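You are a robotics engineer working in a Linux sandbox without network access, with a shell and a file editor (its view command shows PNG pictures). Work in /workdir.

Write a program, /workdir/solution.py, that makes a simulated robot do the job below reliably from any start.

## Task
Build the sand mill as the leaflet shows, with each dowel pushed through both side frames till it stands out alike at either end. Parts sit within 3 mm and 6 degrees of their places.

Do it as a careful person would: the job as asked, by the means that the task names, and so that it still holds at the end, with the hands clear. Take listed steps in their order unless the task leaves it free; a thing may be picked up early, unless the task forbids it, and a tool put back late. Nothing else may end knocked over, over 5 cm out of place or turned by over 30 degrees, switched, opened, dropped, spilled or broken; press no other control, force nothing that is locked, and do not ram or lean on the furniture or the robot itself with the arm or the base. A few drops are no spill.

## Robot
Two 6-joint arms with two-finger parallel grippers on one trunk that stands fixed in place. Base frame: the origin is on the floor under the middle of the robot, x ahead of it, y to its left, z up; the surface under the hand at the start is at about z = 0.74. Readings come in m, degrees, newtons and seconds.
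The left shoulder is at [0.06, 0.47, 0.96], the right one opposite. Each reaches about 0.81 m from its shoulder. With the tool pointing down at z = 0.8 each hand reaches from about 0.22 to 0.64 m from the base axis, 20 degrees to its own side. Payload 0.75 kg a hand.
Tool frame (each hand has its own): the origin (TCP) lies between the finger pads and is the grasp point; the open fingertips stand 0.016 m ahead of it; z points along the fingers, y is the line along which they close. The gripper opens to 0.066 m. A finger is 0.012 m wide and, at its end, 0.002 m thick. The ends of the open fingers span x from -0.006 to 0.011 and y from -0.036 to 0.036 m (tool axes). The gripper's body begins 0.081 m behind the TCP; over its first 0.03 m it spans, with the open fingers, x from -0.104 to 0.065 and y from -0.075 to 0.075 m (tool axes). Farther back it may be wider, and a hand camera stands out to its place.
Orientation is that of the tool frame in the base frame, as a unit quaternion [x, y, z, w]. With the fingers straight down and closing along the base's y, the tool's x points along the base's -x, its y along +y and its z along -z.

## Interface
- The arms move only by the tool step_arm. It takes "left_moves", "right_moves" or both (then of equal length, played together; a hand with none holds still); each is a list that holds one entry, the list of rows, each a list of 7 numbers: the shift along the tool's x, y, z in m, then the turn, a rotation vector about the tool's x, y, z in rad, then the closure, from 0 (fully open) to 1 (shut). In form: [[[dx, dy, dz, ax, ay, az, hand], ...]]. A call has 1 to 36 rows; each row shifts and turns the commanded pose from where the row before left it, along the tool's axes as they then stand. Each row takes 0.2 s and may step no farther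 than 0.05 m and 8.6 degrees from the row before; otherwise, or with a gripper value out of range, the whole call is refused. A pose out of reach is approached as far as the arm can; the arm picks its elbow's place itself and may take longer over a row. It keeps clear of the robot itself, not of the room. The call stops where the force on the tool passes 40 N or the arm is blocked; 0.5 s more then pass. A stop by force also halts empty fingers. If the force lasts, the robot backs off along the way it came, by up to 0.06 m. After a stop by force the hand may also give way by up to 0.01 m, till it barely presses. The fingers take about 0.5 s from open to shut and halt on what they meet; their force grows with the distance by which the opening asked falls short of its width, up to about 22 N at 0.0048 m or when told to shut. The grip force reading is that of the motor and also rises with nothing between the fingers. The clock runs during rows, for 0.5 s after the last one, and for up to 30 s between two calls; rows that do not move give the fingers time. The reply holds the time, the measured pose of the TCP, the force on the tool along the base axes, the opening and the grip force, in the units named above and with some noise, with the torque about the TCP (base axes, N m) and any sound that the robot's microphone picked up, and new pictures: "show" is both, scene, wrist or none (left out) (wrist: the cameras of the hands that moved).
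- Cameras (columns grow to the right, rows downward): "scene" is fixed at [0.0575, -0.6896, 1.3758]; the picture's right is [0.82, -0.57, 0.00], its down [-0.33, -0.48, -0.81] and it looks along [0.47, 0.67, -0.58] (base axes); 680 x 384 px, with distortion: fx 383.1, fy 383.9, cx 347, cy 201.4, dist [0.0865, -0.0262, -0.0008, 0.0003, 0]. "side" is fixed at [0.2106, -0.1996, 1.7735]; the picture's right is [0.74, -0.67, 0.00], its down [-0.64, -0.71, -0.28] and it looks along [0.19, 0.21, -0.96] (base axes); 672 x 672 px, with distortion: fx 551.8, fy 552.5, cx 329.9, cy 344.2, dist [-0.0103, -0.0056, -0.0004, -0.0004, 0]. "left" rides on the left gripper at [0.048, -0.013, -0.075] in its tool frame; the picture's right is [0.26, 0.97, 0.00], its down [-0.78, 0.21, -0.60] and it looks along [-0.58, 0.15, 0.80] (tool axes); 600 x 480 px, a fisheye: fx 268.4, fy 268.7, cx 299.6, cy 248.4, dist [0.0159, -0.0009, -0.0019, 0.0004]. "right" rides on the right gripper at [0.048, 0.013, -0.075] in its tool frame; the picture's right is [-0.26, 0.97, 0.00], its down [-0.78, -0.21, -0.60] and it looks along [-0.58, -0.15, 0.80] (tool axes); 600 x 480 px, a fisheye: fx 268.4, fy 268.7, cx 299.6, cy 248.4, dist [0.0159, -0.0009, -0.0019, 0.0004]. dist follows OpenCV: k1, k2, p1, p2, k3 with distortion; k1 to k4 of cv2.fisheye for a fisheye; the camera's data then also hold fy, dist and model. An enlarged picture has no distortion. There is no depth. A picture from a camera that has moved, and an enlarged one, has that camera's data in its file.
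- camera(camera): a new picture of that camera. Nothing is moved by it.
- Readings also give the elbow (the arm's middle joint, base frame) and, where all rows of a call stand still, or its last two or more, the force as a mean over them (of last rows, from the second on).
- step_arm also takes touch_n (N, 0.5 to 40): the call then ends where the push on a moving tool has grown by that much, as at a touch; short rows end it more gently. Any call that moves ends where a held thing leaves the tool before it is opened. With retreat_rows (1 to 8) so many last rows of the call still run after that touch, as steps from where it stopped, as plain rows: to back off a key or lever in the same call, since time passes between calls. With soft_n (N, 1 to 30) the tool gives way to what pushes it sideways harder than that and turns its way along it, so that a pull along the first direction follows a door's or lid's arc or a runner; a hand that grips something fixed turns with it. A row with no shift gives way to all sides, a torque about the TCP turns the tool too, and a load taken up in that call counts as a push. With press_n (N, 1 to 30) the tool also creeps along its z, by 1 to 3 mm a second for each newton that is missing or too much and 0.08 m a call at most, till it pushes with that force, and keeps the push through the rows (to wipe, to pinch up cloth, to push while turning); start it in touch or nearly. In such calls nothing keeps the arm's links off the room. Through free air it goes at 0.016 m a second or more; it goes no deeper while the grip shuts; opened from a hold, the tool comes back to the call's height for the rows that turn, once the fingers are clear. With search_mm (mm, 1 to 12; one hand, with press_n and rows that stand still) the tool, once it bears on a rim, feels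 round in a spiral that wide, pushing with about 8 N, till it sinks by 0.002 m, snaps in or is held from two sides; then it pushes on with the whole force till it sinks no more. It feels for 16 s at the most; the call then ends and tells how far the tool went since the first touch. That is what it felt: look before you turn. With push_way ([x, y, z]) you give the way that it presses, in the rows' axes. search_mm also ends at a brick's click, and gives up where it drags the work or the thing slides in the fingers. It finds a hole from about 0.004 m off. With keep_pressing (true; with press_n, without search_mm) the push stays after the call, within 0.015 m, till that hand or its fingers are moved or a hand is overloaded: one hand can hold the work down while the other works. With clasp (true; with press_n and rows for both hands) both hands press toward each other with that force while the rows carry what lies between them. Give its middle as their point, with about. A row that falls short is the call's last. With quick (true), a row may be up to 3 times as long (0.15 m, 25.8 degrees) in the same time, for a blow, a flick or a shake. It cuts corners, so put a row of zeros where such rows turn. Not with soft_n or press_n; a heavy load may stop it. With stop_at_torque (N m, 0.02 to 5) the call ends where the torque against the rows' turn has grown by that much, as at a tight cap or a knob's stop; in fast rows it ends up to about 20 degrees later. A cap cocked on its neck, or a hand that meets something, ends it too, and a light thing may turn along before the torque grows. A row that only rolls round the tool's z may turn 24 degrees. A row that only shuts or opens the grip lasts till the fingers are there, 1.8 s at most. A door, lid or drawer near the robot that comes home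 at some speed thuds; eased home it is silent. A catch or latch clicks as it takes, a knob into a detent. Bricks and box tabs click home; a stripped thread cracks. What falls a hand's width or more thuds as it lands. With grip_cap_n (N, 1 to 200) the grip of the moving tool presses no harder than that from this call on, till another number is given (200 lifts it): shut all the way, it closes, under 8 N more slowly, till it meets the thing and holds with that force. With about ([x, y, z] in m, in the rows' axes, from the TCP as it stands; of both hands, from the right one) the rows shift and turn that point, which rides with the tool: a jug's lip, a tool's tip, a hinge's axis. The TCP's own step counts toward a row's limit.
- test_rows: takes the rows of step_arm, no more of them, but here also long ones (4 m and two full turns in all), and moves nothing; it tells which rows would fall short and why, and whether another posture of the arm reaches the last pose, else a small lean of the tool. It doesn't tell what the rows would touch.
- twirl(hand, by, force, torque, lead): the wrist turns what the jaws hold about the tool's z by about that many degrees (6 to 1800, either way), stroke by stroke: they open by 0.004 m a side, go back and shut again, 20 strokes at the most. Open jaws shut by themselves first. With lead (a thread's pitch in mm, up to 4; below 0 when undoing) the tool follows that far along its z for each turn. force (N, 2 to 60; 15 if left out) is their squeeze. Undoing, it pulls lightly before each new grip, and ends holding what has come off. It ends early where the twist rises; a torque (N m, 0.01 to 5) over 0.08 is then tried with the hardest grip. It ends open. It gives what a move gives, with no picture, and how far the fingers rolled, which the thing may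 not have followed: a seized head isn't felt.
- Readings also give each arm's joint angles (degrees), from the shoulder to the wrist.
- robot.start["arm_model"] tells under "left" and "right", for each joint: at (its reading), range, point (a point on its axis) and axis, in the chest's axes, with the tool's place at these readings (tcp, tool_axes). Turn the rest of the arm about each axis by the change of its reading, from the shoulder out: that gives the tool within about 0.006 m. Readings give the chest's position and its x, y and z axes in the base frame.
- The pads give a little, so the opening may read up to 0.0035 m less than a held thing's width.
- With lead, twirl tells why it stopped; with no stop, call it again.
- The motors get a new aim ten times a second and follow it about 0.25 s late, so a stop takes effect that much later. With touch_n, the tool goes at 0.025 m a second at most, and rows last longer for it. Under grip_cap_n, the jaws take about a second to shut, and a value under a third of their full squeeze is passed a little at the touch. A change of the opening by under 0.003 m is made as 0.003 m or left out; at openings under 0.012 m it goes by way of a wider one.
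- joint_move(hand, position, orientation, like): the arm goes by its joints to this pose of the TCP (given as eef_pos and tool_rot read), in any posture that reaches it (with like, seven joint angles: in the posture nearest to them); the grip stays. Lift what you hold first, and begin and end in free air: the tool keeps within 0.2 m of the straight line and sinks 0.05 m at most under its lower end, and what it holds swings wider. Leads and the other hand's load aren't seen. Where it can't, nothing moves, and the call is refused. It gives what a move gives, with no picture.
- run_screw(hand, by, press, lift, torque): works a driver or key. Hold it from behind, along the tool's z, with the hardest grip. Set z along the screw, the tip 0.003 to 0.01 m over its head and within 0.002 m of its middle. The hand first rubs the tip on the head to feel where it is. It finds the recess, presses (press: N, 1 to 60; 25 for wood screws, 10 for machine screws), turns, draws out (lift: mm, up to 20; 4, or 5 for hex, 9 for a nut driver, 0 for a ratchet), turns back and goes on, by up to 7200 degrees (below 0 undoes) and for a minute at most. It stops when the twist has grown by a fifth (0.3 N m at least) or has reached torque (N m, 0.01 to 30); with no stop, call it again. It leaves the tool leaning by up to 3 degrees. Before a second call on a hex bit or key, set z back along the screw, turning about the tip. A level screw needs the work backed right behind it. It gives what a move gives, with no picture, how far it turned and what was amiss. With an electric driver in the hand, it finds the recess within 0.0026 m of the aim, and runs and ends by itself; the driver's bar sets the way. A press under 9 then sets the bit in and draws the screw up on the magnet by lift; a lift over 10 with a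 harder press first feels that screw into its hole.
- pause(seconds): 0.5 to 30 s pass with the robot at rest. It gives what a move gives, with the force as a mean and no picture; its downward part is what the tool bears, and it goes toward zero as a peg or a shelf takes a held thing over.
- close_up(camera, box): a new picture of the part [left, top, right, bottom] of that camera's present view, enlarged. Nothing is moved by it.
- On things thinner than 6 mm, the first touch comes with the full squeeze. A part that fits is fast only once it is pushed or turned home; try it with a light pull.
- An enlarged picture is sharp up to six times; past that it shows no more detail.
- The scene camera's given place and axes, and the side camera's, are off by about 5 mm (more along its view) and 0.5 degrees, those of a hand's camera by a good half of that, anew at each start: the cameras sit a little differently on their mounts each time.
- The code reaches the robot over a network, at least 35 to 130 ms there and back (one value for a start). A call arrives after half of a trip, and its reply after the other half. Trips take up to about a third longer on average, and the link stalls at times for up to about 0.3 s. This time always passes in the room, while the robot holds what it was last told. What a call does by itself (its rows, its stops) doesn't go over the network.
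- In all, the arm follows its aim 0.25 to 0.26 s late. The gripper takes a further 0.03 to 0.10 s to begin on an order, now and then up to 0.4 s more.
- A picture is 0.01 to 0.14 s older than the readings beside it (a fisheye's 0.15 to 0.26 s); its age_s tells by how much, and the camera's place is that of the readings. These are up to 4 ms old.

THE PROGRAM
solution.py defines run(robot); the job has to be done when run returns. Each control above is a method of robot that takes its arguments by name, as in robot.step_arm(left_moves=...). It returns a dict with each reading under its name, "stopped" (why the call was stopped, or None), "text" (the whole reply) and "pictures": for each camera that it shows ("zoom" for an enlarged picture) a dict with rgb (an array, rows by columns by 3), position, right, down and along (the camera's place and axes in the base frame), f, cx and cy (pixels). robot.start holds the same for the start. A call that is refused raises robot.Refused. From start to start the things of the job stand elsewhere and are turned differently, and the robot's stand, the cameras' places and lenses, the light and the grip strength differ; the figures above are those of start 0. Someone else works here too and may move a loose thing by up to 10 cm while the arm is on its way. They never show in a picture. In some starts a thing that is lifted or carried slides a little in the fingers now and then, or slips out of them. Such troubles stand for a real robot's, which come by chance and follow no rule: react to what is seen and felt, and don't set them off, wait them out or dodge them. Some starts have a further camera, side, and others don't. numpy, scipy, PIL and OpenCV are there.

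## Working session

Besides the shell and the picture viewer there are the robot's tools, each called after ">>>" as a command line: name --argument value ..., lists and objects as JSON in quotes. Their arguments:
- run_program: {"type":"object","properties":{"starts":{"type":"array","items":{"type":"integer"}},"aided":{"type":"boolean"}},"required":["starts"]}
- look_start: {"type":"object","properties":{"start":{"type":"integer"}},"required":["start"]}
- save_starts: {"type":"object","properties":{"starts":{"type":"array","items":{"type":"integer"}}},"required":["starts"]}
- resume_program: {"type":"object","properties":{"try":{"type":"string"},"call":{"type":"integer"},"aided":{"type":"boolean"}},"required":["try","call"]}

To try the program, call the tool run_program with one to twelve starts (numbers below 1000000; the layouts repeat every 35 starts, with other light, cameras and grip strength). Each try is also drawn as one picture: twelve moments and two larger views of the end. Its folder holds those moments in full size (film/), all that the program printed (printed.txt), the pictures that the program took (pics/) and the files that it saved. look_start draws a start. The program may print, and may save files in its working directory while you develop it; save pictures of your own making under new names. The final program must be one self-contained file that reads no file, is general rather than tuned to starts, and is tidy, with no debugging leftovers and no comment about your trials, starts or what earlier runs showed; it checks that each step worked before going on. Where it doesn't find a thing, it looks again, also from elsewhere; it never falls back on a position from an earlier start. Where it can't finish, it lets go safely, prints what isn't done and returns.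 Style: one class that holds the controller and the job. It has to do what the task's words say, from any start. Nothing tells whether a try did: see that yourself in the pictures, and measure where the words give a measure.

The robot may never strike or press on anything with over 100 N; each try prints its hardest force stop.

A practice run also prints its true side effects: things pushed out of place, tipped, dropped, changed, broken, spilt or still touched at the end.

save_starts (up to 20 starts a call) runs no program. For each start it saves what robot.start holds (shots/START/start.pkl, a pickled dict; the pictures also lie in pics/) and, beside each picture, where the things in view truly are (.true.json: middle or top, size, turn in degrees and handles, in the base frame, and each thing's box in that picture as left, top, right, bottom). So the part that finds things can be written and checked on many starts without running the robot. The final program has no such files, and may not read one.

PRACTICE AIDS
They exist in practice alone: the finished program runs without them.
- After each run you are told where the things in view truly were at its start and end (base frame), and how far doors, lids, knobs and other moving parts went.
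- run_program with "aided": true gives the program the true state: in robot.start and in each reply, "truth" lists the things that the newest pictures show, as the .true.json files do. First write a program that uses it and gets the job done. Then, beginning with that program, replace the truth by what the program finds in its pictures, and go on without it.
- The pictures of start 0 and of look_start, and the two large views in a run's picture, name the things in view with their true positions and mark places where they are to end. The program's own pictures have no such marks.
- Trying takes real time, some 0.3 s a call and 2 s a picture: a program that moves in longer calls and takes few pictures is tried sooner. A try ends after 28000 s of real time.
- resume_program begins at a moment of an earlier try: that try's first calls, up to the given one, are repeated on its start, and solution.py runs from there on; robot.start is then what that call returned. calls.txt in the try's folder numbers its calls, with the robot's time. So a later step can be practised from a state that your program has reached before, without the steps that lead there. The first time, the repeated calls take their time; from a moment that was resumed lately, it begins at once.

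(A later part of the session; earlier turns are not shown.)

```bash
cd /workdir && cat src/b_shapes.py src/c_vision.py
```

```text
# ---------------------------------------------------------------- shapes of the parts
# Drawn in millimetres. A shape has samples of its edges (place, direction, and for each of the
# two faces that meet there its normal, width and material), cones for outlines that depend on
# the view, and convex solids for hiding and for clearance.

TABLE, TEAL, WOOD, BROWN, BLUE, YELLOW, RED, ORANGE, GREEN, WHITE, BEECH, END_GRAIN = PLAIN = range(12)
# A wheel's clear disc that faces up is lit from above, and veils the paddles' colour.
VEILED = {YELLOW: 12, RED: 13}
UPRIGHT = about(0, 90)


def edge_rows(points, along, face_a, face_b):
    columns = [points, along]
    for normal, width, material in (face_a, face_b):
        columns += [normal, [width], [material]]
    return np.hstack([np.broadcast_to(c, (len(points), np.shape(c)[-1])) for c in columns])


def straight_edge(a, b, face_a, face_b, gap=3.0):
    a, b = np.array(a, float), np.array(b, float)
    count = max(1, round(np.linalg.norm(b - a) / gap))
    share = (np.arange(count)[:, None] + 1) / (count + 1)
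    return edge_rows(a + share * (b - a), unit(b - a), face_a, face_b)


def round_edge(centre, radius, face_a, face_b, count=24):
    """A circle about z; each face's normal is given as (outward, upward)."""
    angle = (np.arange(count) + 0.5) * 2 * np.pi / count
    out = np.c_[np.cos(angle), np.sin(angle), 0 * angle]
    faces = [(unit(out * n[0] + Z * n[1]), w, m) for n, w, m in (face_a, face_b)]
    return edge_rows(centre + radius * out, np.cross(Z, out), *faces)


def cut_edges(path, levels, depth, face, side, width=10, gap=3.0):
    """Edges of a flat part along a path that has the material on its left; levels: (z, facing)."""
    rows = []
    for a, b in zip(path, path[1:]):
        out = unit(np.array([b[1] - a[1], a[0] - b[0], 0.0]))
        for z, facing in levels:
            rows.append(straight_edge((*a, z), (*b, z), (Z * facing, width, face), (out, depth, side), gap))
    return rows


def outline(x0, x1, y0, y1, radius=0):
    if not radius:
        return [(x0, y0), (x1, y0), (x1, y1), (x0, y1), (x0, y0)]
    corners = [(x1 - radius, y0 + radius), (x1 - radius, y1 - radius),
               (x0 + radius, y1 - radius), (x0 + radius, y0 + radius)]
    path = [(x + radius * np.cos(a), y + radius * np.sin(a))
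            for k, (x, y) in enumerate(corners) for a in (90 * k + np.arange(-90, 1, 30)) * DEG]
    return path + path[:1]


def window(x0, x1, y0, y1):
    return outline(x0, x1, y0, y1)[::-1]


def block(x0, x1, y0, y1, z0, z1):
    return np.array([(x, y, z) for x in (x0, x1) for y in (y0, y1) for z in (z0, z1)], float)


def turned(*profile, sides=12):
    return np.array([(r * np.cos(a), r * np.sin(a), z)
                     for r, z in profile for a in np.arange(sides) * 2 * np.pi / sides])


def solid(corners):
    """A convex body in metres, as its corners, its planes and a ball around it."""
    planes = np.unique(ConvexHull(corners).equations.round(7), axis=0)
    middle = (corners.min(0) + corners.max(0)) / 2
    return {"corners": corners, "planes": planes, "middle": middle,
            "radius": np.linalg.norm(corners - middle, axis=1).max()}


def shape(rows, solids, cones=(), stand=np.eye(4), bulk=None, rounded=False):
    """Bulk is what others have to keep clear of: one box or cylinder around each of these bodies."""
    edges = np.vstack(rows) if rows else np.zeros((0, 16))
    for first in (0, 3, 6, 11):
        edges[:, first:first + 3] = edges[:, first:first + 3] @ stand[:3, :3].T
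    edges[:, [0, 1, 2, 9, 14]] *= MM
    middles, sizes, points = [], [], []
    for corners in bulk or solids:
        middle, half = (corners.max(0) + corners.min(0)) / 2, np.ptp(corners, axis=0) / 2
        grid = np.stack(np.meshgrid(*[np.linspace(-1, 1, 2 + int(h / 11)) for h in half]), -1).reshape(-1, 3)
        grid = grid[np.abs(grid).max(1) == 1]
        if rounded:
            grid[:, :2] = unit(grid[:, :2]) * np.abs(grid[:, :2]).max(1, keepdims=True)
        middles.append(middle)
        sizes.append([*half, half[0] * rounded])
        points.append(middle + grid * half)
    return {"edges": edges, "cones": cones, "turned": rounded, "stand": stand,
            "solids": [solid(apply(stand, s) * MM) for s in solids],
            "boxes": stand @ pose(np.array(middles) * MM), "sizes": np.array(sizes) * MM,
            "points": apply(stand, np.vstack(points) * MM)}


def base_shape():
    rim = outline(-102, 102, -56, 56, 10)
    rows = cut_edges(rim, [(0, 1)], 18, TEAL, BROWN, gap=5) + cut_edges(rim, [(-18, -1)], 18, WOOD, BROWN, gap=10)
    rows += cut_edges(window(-54.6, 54.6, -19.6, 19.6), [(0, 1)], 12, TEAL, BROWN, gap=4)
    for x in (-74, 74):
        for y in (-25, 25):
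            rows += cut_edges(window(x - 12.15, x + 12.15, y - 3.15, y + 3.15), [(0, 1)], 6, TEAL, BROWN)
    walls = [(-100, 100, 19.6, 55), (-100, 100, -55, -19.6), (54.6, 101, -50, 50), (-101, -54.6, -50, 50)]
    return shape(rows, [block(*w, -18, 0) for w in walls] + [block(-55, 55, -20, 20, -18, -12)])


def tray_shape():
    rim = outline(-54, 54, -19, 19)
    rows = cut_edges(rim, [(26.5, 1)], 26, WHITE, WHITE, width=2.5) + cut_edges(rim, [(1, -1)], 26, WHITE, WHITE, gap=6)
    rows += cut_edges(window(-51.4, 51.4, -16.4, 16.4), [(26.5, 1)], 24, WHITE, WHITE, width=2.5, gap=5)
    rows += [straight_edge((x, y, 0), (x, y, 27), (X * np.sign(x), 30, WHITE), (Y * np.sign(y), 30, WHITE))
             for x, y in rim[:4]]
    walls = [(-54, 54, 16.5, 19), (-54, 54, -19, -16.5), (51.5, 54, -19, 19), (-54, -51.5, -19, 19)]
    return shape(rows, [block(*w, 0, 27) for w in walls] + [block(-54, 54, -19, 19, 0, 2.5)])


def frame_shape():
    paths = [[(-86, 161), (-86, 140), (-90, 140), (-90, 0), (-86, 0), (-86, -6)],
             [(-62, -6), (-62, 0), (62, 0), (62, -6)],
             [(86, -6), (86, 0), (90, 0), (90, 140), (86, 140), (86, 161)],
             [(62, 161), (62, 140), (58, 140), (58, 66), (-2, 66), (-2, 106), (-58, 106),
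              (-58, 140), (-62, 140), (-62, 161)],
             window(-58, 58, 16, 36), window(-58, -14, 48, 76)]
    rows = [r for path in paths for r in cut_edges(path, [(3, 1), (-3, -1)], 6, WOOD, BROWN, gap=4)]
    solids = [block(-58, 58, 0, 16, -3, 3), block(-58, 58, 36, 48, -3, 3), block(-14, 58, 48, 66, -3, 3),
              block(-14, -2, 66, 76, -3, 3), block(-58, -2, 76, 106, -3, 3)]
    for x, height in HOLES.values():
        rows += [round_edge((x, height, 3 * s), 5.15, ((0, s), 6, WOOD), ((-1, 0), 6, BROWN), 16) for s in (1, -1)]
    for x in (-74, 74):
        solids += [block(x - 16, x + 16, 0, 140, -3, 3),
                   np.vstack([block(x - 12, x + 12, -6, 161, -3, 3), block(x - 9, x + 9, -11, 167, -1, 1)])]
        for end, up in ((167.2, 1), (-11.5, -1)):
            rows += [straight_edge((x - 9, end, s), (x + 9, end, s), (unit(Z * 3 * s + Y * up), 6, WOOD),
                                   (Y * up, 2, WOOD)) for s in (1, -1)]
    return shape(rows, solids, stand=UPRIGHT)


def deck_shape():
    pad = outline(54, 94, -36, 36, 5)
    half = [(54, -27)] + pad[12:16] + pad[:12] + [(54, 27), (-54, 27)]
    rows = []
    for s in (1, -1):
        path = [(s * x, s * y) for x, y in half]
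        rows += cut_edges(path, [(6, 1)], 6, BLUE, BROWN, gap=4) + cut_edges(path, [(0, -1)], 6, WOOD, BROWN, gap=8)
        for y in (-25, 25):
            rows += cut_edges(window(74 * s - 12.2, 74 * s + 12.2, y - 3.2, y + 3.2), [(6, 1)], 6, BLUE, BROWN, 7)
    rows.append(round_edge((-14, 0, 6), 17.2, ((0, 1), 9, BLUE), ((-1, 0), 6, BROWN), 32))
    pieces = [(-55, 55, 17, 27), (-55, 55, -27, -17), (-55, -29, -17, 17), (1, 55, -17, 17),
              (55, 93, -35, 35), (-93, -55, -35, 35)]
    return shape(rows, [block(*piece, 0, 6) for piece in pieces])


def turned_shape(profile, rims, material, solids, stand=np.eye(4), rows=(), bulk=None):
    """A part turned about z. The profile (radius, height) runs up its outside and down its inside."""
    materials = np.broadcast_to(material, len(profile) - 1)
    faces = [((z1 - z0, r0 - r1), np.hypot(r1 - r0, z1 - z0) + 8 * (r0 != r1 and z0 != z1), m)
             for (r0, z0), (r1, z1), m in zip(profile, profile[1:], materials)]
    rows = list(rows) + [round_edge((0, 0, profile[k][1]), profile[k][0], faces[k - 1], faces[k],
                                    max(20, int(1.6 * profile[k][0]))) for k in rims]
    cones = [(*a, *b, m) for a, b, m in zip(profile, profile[1:], materials) if b[1] > a[1] + 2]
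    return shape(rows, solids, cones, stand, bulk, rounded=True)


def dowel_shape():
    profile = [(0, -48), (3.4, -48), (5, -45.4), (5, 45.4), (3.4, 48), (0, 48)]
    materials = [END_GRAIN, END_GRAIN, BEECH, END_GRAIN, END_GRAIN]
    return turned_shape(profile, (1, 2, 3, 4), materials, [turned(*profile[1:5], sides=8)], UPRIGHT)


def hopper_shape():
    profile = [(0, 0), (16, 0), (17, 2), (17, 12), (20, 12), (27, 28), (27, 44), (24, 44), (24, 28)]
    return turned_shape(profile, (1, 6, 7), ORANGE, [turned(*profile[1:4]), turned(*profile[4:7], sides=16)])


def sieve_shape():
    profile = [(0, 0), (22.1, 0), (23.7, 2.5), (23.7, 7), (27, 7), (27, 21), (24, 21), (24, 9)]
    return turned_shape(profile, (1, 4, 5, 6), GREEN, [turned(*profile[1:4]), turned(*profile[4:6], sides=16)])


def wheel_shape(colour):
    """Eight paddles on a hub. The clear discs beside them hardly show in a picture."""
    rows, hub = [], turned((10, -20), (10, 20), sides=8)
    solids = [hub]
    for k in range(8):
        out, across = spin(2, 45 * k * DEG)[:, :2].T
        for s in (1, -1):
            flank, tip = (across * s, 15, colour), (out, 2, colour)
            inner, outer = 13 * out + 1.1 * s * across, 27.7 * out + 1.1 * s * across
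            rows.append(straight_edge(outer - 17 * Z, outer + 17 * Z, flank, tip, 4))
            rows += [straight_edge(inner + 17 * e * Z, outer + 17 * e * Z, flank, (e * Z, 2, colour), 4) for e in (1, -1)]
        solids.append(block(0, 27.7, -1.1, 1.1, -17, 17) @ spin(2, 45 * k * DEG).T)
    profile = [(5.5, -18), (7, -20), (10, -20), (10, 20), (7, 20), (5.5, 18)]
    wheel = turned_shape(profile, (1, 2, 3, 4), colour, solids, UPRIGHT, rows, [hub, turned((28, -19), (28, 19))])
    return dict(wheel, pane=np.array([17, 2, 28]) * MM, veiled=VEILED[colour])


def board_shape(length, width, thick, radius, height):
    rim = outline(-length / 2, length / 2, -width / 2, width / 2, radius)
    rows = cut_edges(rim, [(thick, 1), (0, -1)], thick, WOOD, BROWN, gap=6)
    return shape(rows, [block(1 - length / 2, length / 2 - 1, 1 - width / 2, width / 2 - 1, 0, thick)],
                 bulk=[block(-length / 2, length / 2, -width / 2, width / 2, 0, height)])


def rest_shape():
    """The dowels' rest: a board between two notched rails."""
    rails = [(-90, 90, 25, 31), (-90, 90, -31, -25)]
    return shape([], [block(-88, 88, -25, 25, 0, 4)] + [block(*rail, 0, 9) for rail in rails],
                 bulk=[block(-88, 88, -25, 25, 0, 4)] + [block(*rail, 0, 16) for rail in rails])


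def leaflet_shape():
    rows = cut_edges(outline(0, 350, -206.5, 206.5), [(0, 1)], 1, WHITE, WHITE, width=20, gap=12)
    return shape(rows, [block(0, 350, -206, 206, -30, 0)], stand=about(1, -43))


WHEELS = ("yellow", "red")
HOLES = {"low axle": (24, 54), "high axle": (-26, 94), "low pin": (74, 151.8), "high pin": (-74, 151.8)}
SHAPES = {"base": base_shape(), "tray": tray_shape(), "frame": frame_shape(), "deck": deck_shape(),
          "dowel": dowel_shape(), "hopper": hopper_shape(), "sieve": sieve_shape(),
          "yellow": wheel_shape(YELLOW), "red": wheel_shape(RED), "rack": board_shape(196, 96, 18, 8, 18),
          "cradle": board_shape(160, 60, 4, 5, 10), "rest": rest_shape(), "leaflet": leaflet_shape(),
          "prop": shape([], [block(-60, 60, -25, 25, 0, 11)])}


# ---------------------------------------------------------------- pictures

# Each material's colour beside the table's, as log(red / green), log(blue / green) and log(brightness);
# then the direction in which its saturation varies, and the deviations along it, across it and in brightness.
COLOURS = np.float32([
    [0.00, 0.00, -0.05, 0, 0.03, 0.03, 0.25],
    [-0.62, -0.13, -0.27, 0, 0.16, 0.04, 0.22],
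    [0.25, -0.38, -0.15, -58, 0.10, 0.04, 0.33],
    [0.29, -0.30, -0.95, -52, 0.16, 0.07, 0.38],
    [-0.18, 0.43, -0.53, -50, 0.12, 0.06, 0.22],
    [0.29, -1.25, -0.35, -86, 0.55, 0.05, 0.32],
    [1.08, -0.07, -0.80, 0, 0.42, 0.06, 0.36],
    [0.66, -0.72, -0.50, -68, 0.45, 0.09, 0.45],
    [-0.62, -0.62, -0.80, 45, 0.36, 0.10, 0.50],
    [0.12, -0.14, -0.05, -50, 0.05, 0.03, 0.30],
    [0.34, -0.49, -0.28, -60, 0.09, 0.04, 0.38],
    [0.30, -0.38, -0.80, -55, 0.15, 0.05, 0.60],
    [0.22, -0.55, -0.25, -86, 0.35, 0.05, 0.38],
    [0.45, -0.08, -0.38, 0, 0.28, 0.05, 0.38]])
WHITENING = np.float32(spin(2, -COLOURS[:, 3] * DEG) / COLOURS[:, 4:, None])


def tones(rgb):
    """The three colour measures of each pixel."""
    level = np.log(cv2.GaussianBlur(rgb.astype(np.float32), (0, 0), 0.6) + 10)
    return cv2.transform(level, np.float32([[1, -1, 0], [0, -1, 1], [0.3, 0.5, 0.2]]))


def likeness(tone, material):
    """From 0 to 1: how well these colours suit the material (one for all, or one each)."""
    off = tone - COLOURS[material, :3]
    off = np.einsum("ijk,ik->ij", WHITENING[material], off) if np.ndim(material) else off @ WHITENING[material].T
    return 1 / (1 + np.einsum("...i,...i", off, off) / 8) ** 2


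def project(picture, points):
    """Pixels of points that are given in the camera's axes."""
    x, y, z = np.moveaxis(points, -1, 0)
    k = picture.get("dist")
    if picture.get("model") == "fisheye":
        side = np.maximum(np.hypot(x, y), 1e-9)
        angle = np.arctan2(side, z)
        scale = angle * np.polyval([*k[::-1], 1], angle ** 2) / side
        x, y = x * scale, y * scale
    else:
        x, y = x / np.maximum(z, 1e-3), y / np.maximum(z, 1e-3)
        if k is not None:
            r2 = np.minimum(x * x + y * y, 2)
            scale = np.polyval([k[4], k[1], k[0], 1], r2)
            x, y = (x * scale + 2 * k[2] * x * y + k[3] * (r2 + 2 * x * x),
                    y * scale + 2 * k[3] * x * y + k[2] * (r2 + 2 * y * y))
    return np.stack([x * picture["f"] + picture["cx"], y * picture.get("fy", picture["f"]) + picture["cy"]], -1)


def rays(picture, pixels):
    """Unit directions, in the camera's axes, through these pixels."""
    flat = (np.asarray(pixels, float) - [picture["cx"], picture["cy"]]) / [picture["f"], picture.get("fy", picture["f"])]
    k = picture.get("dist")
    if picture.get("model") == "fisheye":
        angle = seen = np.linalg.norm(flat, axis=-1, keepdims=True)
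        for _ in range(3):
            angle = seen / np.polyval([*k[::-1], 1], angle ** 2)
        return np.concatenate([unit(flat) * np.sin(angle), np.cos(angle)], -1)
    true = flat
    for _ in range(0 if k is None else 4):
        true = flat / np.polyval([k[4], k[1], k[0], 1], (true ** 2).sum(-1, keepdims=True))
    return unit(np.concatenate([true, np.ones_like(true[..., :1])], -1))


def in_view(picture, points, border=4):
    pixels = project(picture, points)
    size = np.array(picture["rgb"].shape[1::-1])
    ahead = points[..., 2] > 0.49 * norm(points)
    return ahead & (pixels >= border).all(-1) & (pixels < size - border).all(-1)


def hidden(points, bodies):
    """Which points (camera's axes) lie behind one of the bodies: (solids, pose, margin)."""
    behind = np.zeros(len(points), bool)
    ways = unit(points)
    for solids, T, margin in bodies:
        eye = -T[:3, 3] @ T[:3, :3]
        for body in solids:
            middle = apply(T, body["middle"])
            along = ways @ middle
            near = np.flatnonzero((middle @ middle - along ** 2 < (body["radius"] + max(margin, 0)) ** 2) & ~behind)
            if not len(near):
                continue
            normals = body["planes"][:, :3]
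            rate = points[near] @ T[:3, :3] @ normals.T
            cross = (margin - body["planes"][:, 3] - normals @ eye) / np.where(rate == 0, 1e-12, rate)
            enter = np.where(rate < 0, cross, 0).max(1)
            leave = np.where(rate >= 0, cross, 1).min(1)
            behind[near] = enter < np.minimum(leave, 1)
    return behind


def refracted(form, eye, up):
    """Where a wheel's edges seem to be, and in which colour, for an eye that looks through one of its clear discs."""
    edges, (inner, thick, radius) = form["edges"], form["pane"]
    edges = edges[(np.abs(edges[:, 1]) < inner + thick / 4) | (edges[:, 1] * (eye[1] - edges[:, 1]) > 0)]
    side, sight = np.sign(eye[1]), unit(eye - edges[:, :3])
    cosine, depth = np.maximum(side * sight[:, 1], 1e-6), inner - side * edges[:, 1]
    crossing = edges[:, :3] + sight * (depth / cosine)[:, None]
    through = (norm(crossing[:, ::2]) < radius) & (depth > -thick / 4) & (abs(eye[1]) > inner)
    edges[:, 1] += through * side * thick * (1 - cosine / np.sqrt(1.25 + cosine ** 2))
    edges[through & (side * up[1] > 0.7), 10::5] = form["veiled"]
    return edges


def apparent_edges(form, eye, up):
    """A part's edge samples for an eye (in the part's axes), with the outlines of its turned faces."""
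    if "pane" in form:
        return refracted(form, eye, up)
    stand = form["stand"][:3, :3]
    eye = eye @ stand / MM
    rows = [form["edges"]]
    for r0, z0, r1, z1, material in form["cones"]:
        slope = (r1 - r0) / (z1 - z0)
        cosine = (r0 + slope * (eye[2] - z0)) / max(np.hypot(eye[0], eye[1]), 1e-6)
        for s in (1, -1) if abs(cosine) < 0.98 else ():
            out, across = spin(2, np.arctan2(eye[1], eye[0]) + s * np.arccos(cosine))[:, :2].T
            normal = unit(out - slope * Z)
            front, back = (stand @ (normal - 0.2 * s * across), 6 * r0 * MM, material), (
                stand @ (normal + 0.2 * s * across), 0, material)
            line = straight_edge(stand @ (r0 * out + z0 * Z), stand @ (r1 * out + z1 * Z), front, back, 2)
            line[:, :3] *= MM
            rows.append(line)
    return np.vstack(rows)


def marks(picture, form, T, bodies, most=500):
    """The edge samples that a part at pose T (camera's axes) shows in a picture."""
    eye = -T[:3, 3] @ T[:3, :3]
    edges = apparent_edges(form, eye, [picture[axis][2] for axis in ("right", "down", "along")] @ T[:3, :3])
    sight = eye - edges[:, :3]
    faces = edges[:, 6:].reshape(-1, 2, 5)
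    across = unit(np.cross(edges[:, 3:6], sight))
    facing = np.einsum("ijk,ik->ij", faces[..., :3], sight) > 0
    inward = unit(np.einsum("ijk,ijk->ij", faces[..., :3], faces[:, ::-1, :3])[..., None] * faces[..., :3]
                  - faces[:, ::-1, :3])
    reach = np.einsum("ijk,ik->ij", inward, across) * faces[..., 3]
    width = np.abs(reach) * facing * picture["f"] / np.linalg.norm(sight, axis=1)[:, None]
    points = apply(T, edges[:, :3])
    smooth = facing.all(1) & (np.einsum("ij,ij->i", faces[:, 0, :3], faces[:, 1, :3]) > 0.6) & form["turned"]
    keep = np.flatnonzero((width.max(1) > 2) & ~smooth & in_view(picture, points))
    keep = keep[~hidden(points[keep], [(form["solids"], T, -0.3 * MM), *bodies])]
    if len(keep) < 16:
        return None
    keep = keep[np.linspace(0, len(keep) - 1, min(most, len(keep))).astype(int)]
    edges, faces, points, width = edges[keep], faces[keep], points[keep], width[keep]
    index, first = np.arange(len(keep)), width.argmax(1)
    pixel = project(picture, points)
    rate = np.stack([project(picture, points + 1e-5 * axis) - pixel for axis in T[:3, :3].T], -1) / 1e-5
    along = unit(np.einsum("ijk,ik->ij", rate, edges[:, 3:6]))
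    normal = np.c_[along[:, 1], -along[:, 0]]
    push = np.einsum("ij,ijk->ik", normal, rate)
    away = -np.sign(np.einsum("ij,ij->i", push, inward[keep, first]))[:, None]
    push, other = push * away, width[index, 1 - first]
    return {"point": edges[:, :3], "pixel": pixel, "normal": normal * away,
            "rate": np.c_[push, np.cross(edges[:, :3], push)],
            "inner": faces[index, first, 4].astype(int),
            "outer": np.where(other > 3, faces[index, 1 - first, 4], -1).astype(int),
            "weight": np.where((other > 0.5) & (other < 2.5), 0.4, 1.0)}


def edge_scores(picture, seen, reach):
    """Across each edge sample, pixel by pixel: how much it looks like that edge, and the exact offset."""
    normal = seen["normal"]
    steps = np.arange(-reach - 3, reach + 4)[None, :, None]
    line = seen["pixel"][:, None] + steps * normal[:, None]
    tone = sum(cv2.remap(picture["tone"], (line + k * (normal[:, ::-1] * [1, -1])[:, None]).astype(np.float32),
                         None, cv2.INTER_LINEAR, borderMode=cv2.BORDER_REPLICATE) for k in (-1.5, 0, 1.5)) / 3
    level = np.exp(tone @ np.float32([[0.7, -0.3, -0.3], [-0.2, -0.2, 0.8], [1, 1, 1]]))
    change = np.linalg.norm(level[:, 2:] - level[:, :-2], axis=2)
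    before, here, after = change[:, 1:-3], change[:, 2:-2], change[:, 3:-1]
    peak = (here >= before) & (here > after)
    offset = np.arange(-reach, reach + 1) + peak * (after - before) / np.maximum(2 * (2 * here - before - after), 1e-6)
    row, at = np.nonzero(peak & (here > 0.02))
    inner = likeness((tone[row, at + 1] + tone[row, at]) / 2, seen["inner"][row])
    outside = (tone[row, at + 5] + tone[row, at + 6]) / 2
    outer = np.where(seen["outer"][row] >= 0, likeness(outside, seen["outer"][row]), 0.6)
    contrast = (here[row, at] / np.linalg.norm(level[row, at + 3], axis=1)) ** 2
    score = np.zeros(here.shape, np.float32)
    score[row, at] = contrast / (contrast + 0.06 ** 2) * np.minimum(2 * inner, 1) * np.minimum(0.15 + 1.7 * outer, 1)
    return score, offset


def soften(score, width):
    """Lets each peak reach sideways, falling off over about that many pixels."""
    soft = score.copy()
    for k in range(1, min(int(2 * width) + 1, score.shape[1])):
        fall = np.float32(np.exp(-0.5 * (k / width) ** 2))
        np.maximum(soft[:, k:], score[:, :-k] * fall, out=soft[:, k:])
        np.maximum(soft[:, :-k], score[:, k:] * fall, out=soft[:, :-k])
    return soft


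def best_step(seen, score, root, dice):
    """The small motion, drawn from the spread root @ root.T, that lays most samples on edges."""
    reach = score.shape[1] // 2
    rate = (seen["rate"] @ root).astype(np.float32)
    rows = np.arange(len(rate)) * score.shape[1]
    leverage = np.einsum("ij,ji->i", rate, np.linalg.solve(rate.T @ rate + 30 * np.eye(6), rate.T))
    weight = np.minimum(1 + leverage / leverage.mean(), 8)
    mean, scatter = np.zeros(6), 1.3 * np.eye(6)
    for count in (900, 400, 300, 300):
        tries = mean + dice.standard_normal((count, 6)) @ scatter.T
        tries[0] = mean
        width = np.clip(0.2 * np.linalg.norm(rate @ scatter, axis=1).mean(), 1.0, 6.0)
        at = np.clip(np.rint(tries.astype(np.float32) @ rate.T) + reach, 0, 2 * reach).astype(np.int32)
        merit = soften(score, width).ravel()[at + rows] @ (weight / weight.sum()) - 0.002 * (tries ** 2).sum(1)
        elite = tries[np.argsort(-merit)[:16]]
        mean = elite[0]
        scatter = np.linalg.cholesky(0.5 * np.cov(elite.T) + 0.04 * scatter @ scatter.T)
    return root @ mean


def fit(picture, form, T, doubt, bodies=(), seed=0, rounds=3):
    """Lays a part onto a picture, from a guess T (camera's axes) with covariance doubt (part's axes).

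    Gives the pose, its squared distance from the guess in deviations, the share of edge samples that were found
    (of all, and of those that fix the worst-found direction), their number and middle, and what they alone say
    about a small motion from that pose (information matrix and vector).
    Blur may shift all edges outward or inward alike; that shift is fitted too."""
    dice = np.random.default_rng(seed)
    guess, prior = T, np.linalg.inv(doubt)
    root = np.linalg.cholesky(doubt)
    for turn in range(rounds):
        seen = marks(picture, form, T, bodies, 250 if turn < rounds - 1 else 600)
        if seen is None:
            return None
        sway = np.linalg.norm(seen["rate"] @ root, axis=1)
        reach = int(np.clip(3 * np.percentile(sway, 80) + 3, 5, 110))
        score, offset = edge_scores(picture, seen, reach)
        step = best_step(seen, score, root, dice) if reach > 6 else np.zeros(6)
        rate, index, drift, bias = seen["rate"], np.arange(len(score)), log(inv(guess) @ T), 0.0
        for width in (2.5, 1.8, 1.3, 1.0, 0.8, 0.7):
            miss = offset - bias - (rate @ step)[:, None]
            pull = score * np.exp(-0.5 * np.minimum((miss / width) ** 2, 50))
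            at = pull.argmax(1)
            weight = pull[index, at] * seen["weight"]
            weight = weight / (0.5 ** 2 * max(1, weight.sum() / 40))
            common = weight / (weight.sum() + 1 / 0.3 ** 2)
            weighted = (rate - common @ rate).T * weight
            matrix, vector = weighted @ rate, weighted @ offset[index, at]
            step = np.linalg.solve(matrix + prior, vector - prior @ drift)
            bias = common @ (offset[index, at] - rate @ step)
        T = T @ exp(step)
        root = np.linalg.cholesky(np.linalg.inv(prior + matrix * 0.003 * 20 ** turn))
    found = score[index, at] * (np.abs(offset[index, at] - bias - rate @ step) < 1.2)
    drift = log(inv(guess) @ T)
    hoped, got = ((rate.T * w * seen["weight"]) @ rate + np.linalg.inv(spread(0.7, 1.5)) for w in (1, found))
    return {"pose": T, "surprise": drift @ prior @ drift, "share": np.average(found, weights=seen["weight"]),
            "weakest": np.linalg.eigvals(np.linalg.solve(hoped, got)).real.min(), "count": len(found),
            "middle": seen["point"].mean(0), "matrix": matrix, "vector": vector - matrix @ step, "jolted": False}


def refit(picture, form, T, doubt, jolt, bodies):
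    """Like fit; where the result is poor, it looks farther afield and takes what is clearly better."""
    def merit(found):
        return found["share"] + 0.5 * found["weakest"] - min(found["surprise"], 60) / 150

    near = fit(picture, form, T, doubt, bodies)
    if near is None or (near["share"] > 0.6 and near["weakest"] > 0.35 and near["surprise"] < 25):
        return near
    far = max(filter(None, (fit(picture, form, T, doubt + jolt, bodies, seed) for seed in range(3))), key=merit, default=near)
    margin = 0.06 + 1.2 / np.sqrt(min(near["count"], far["count"])) * (near["surprise"] < 25)
    return dict(far, jolted=True) if far["share"] > 0.5 and merit(far) > merit(near) + margin else near


def table_tone(picture, tone, camera):
    """The commonest colour among the pixels that look onto the table, the dark gripper aside."""
    grid = np.stack(np.meshgrid(np.linspace(0.27, 0.65, 60), np.linspace(-0.5, 0.5, 120), TABLE_TOP), -1).reshape(-1, 3)
    points = apply(inv(camera), grid)
    column, row = project(picture, points[in_view(picture, points)]).T.astype(int)
    samples = tone[row, column]
    samples = samples[samples[:, 2] > np.percentile(samples[:, 2], 90) - 0.6]
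    some = samples[::max(1, len(samples) // 200)]
    close = norm((samples - some[:, None]) / [0.04, 0.04, 0.15]) < 1
    return samples[close[close.sum(1).argmax()]].mean(0)
```

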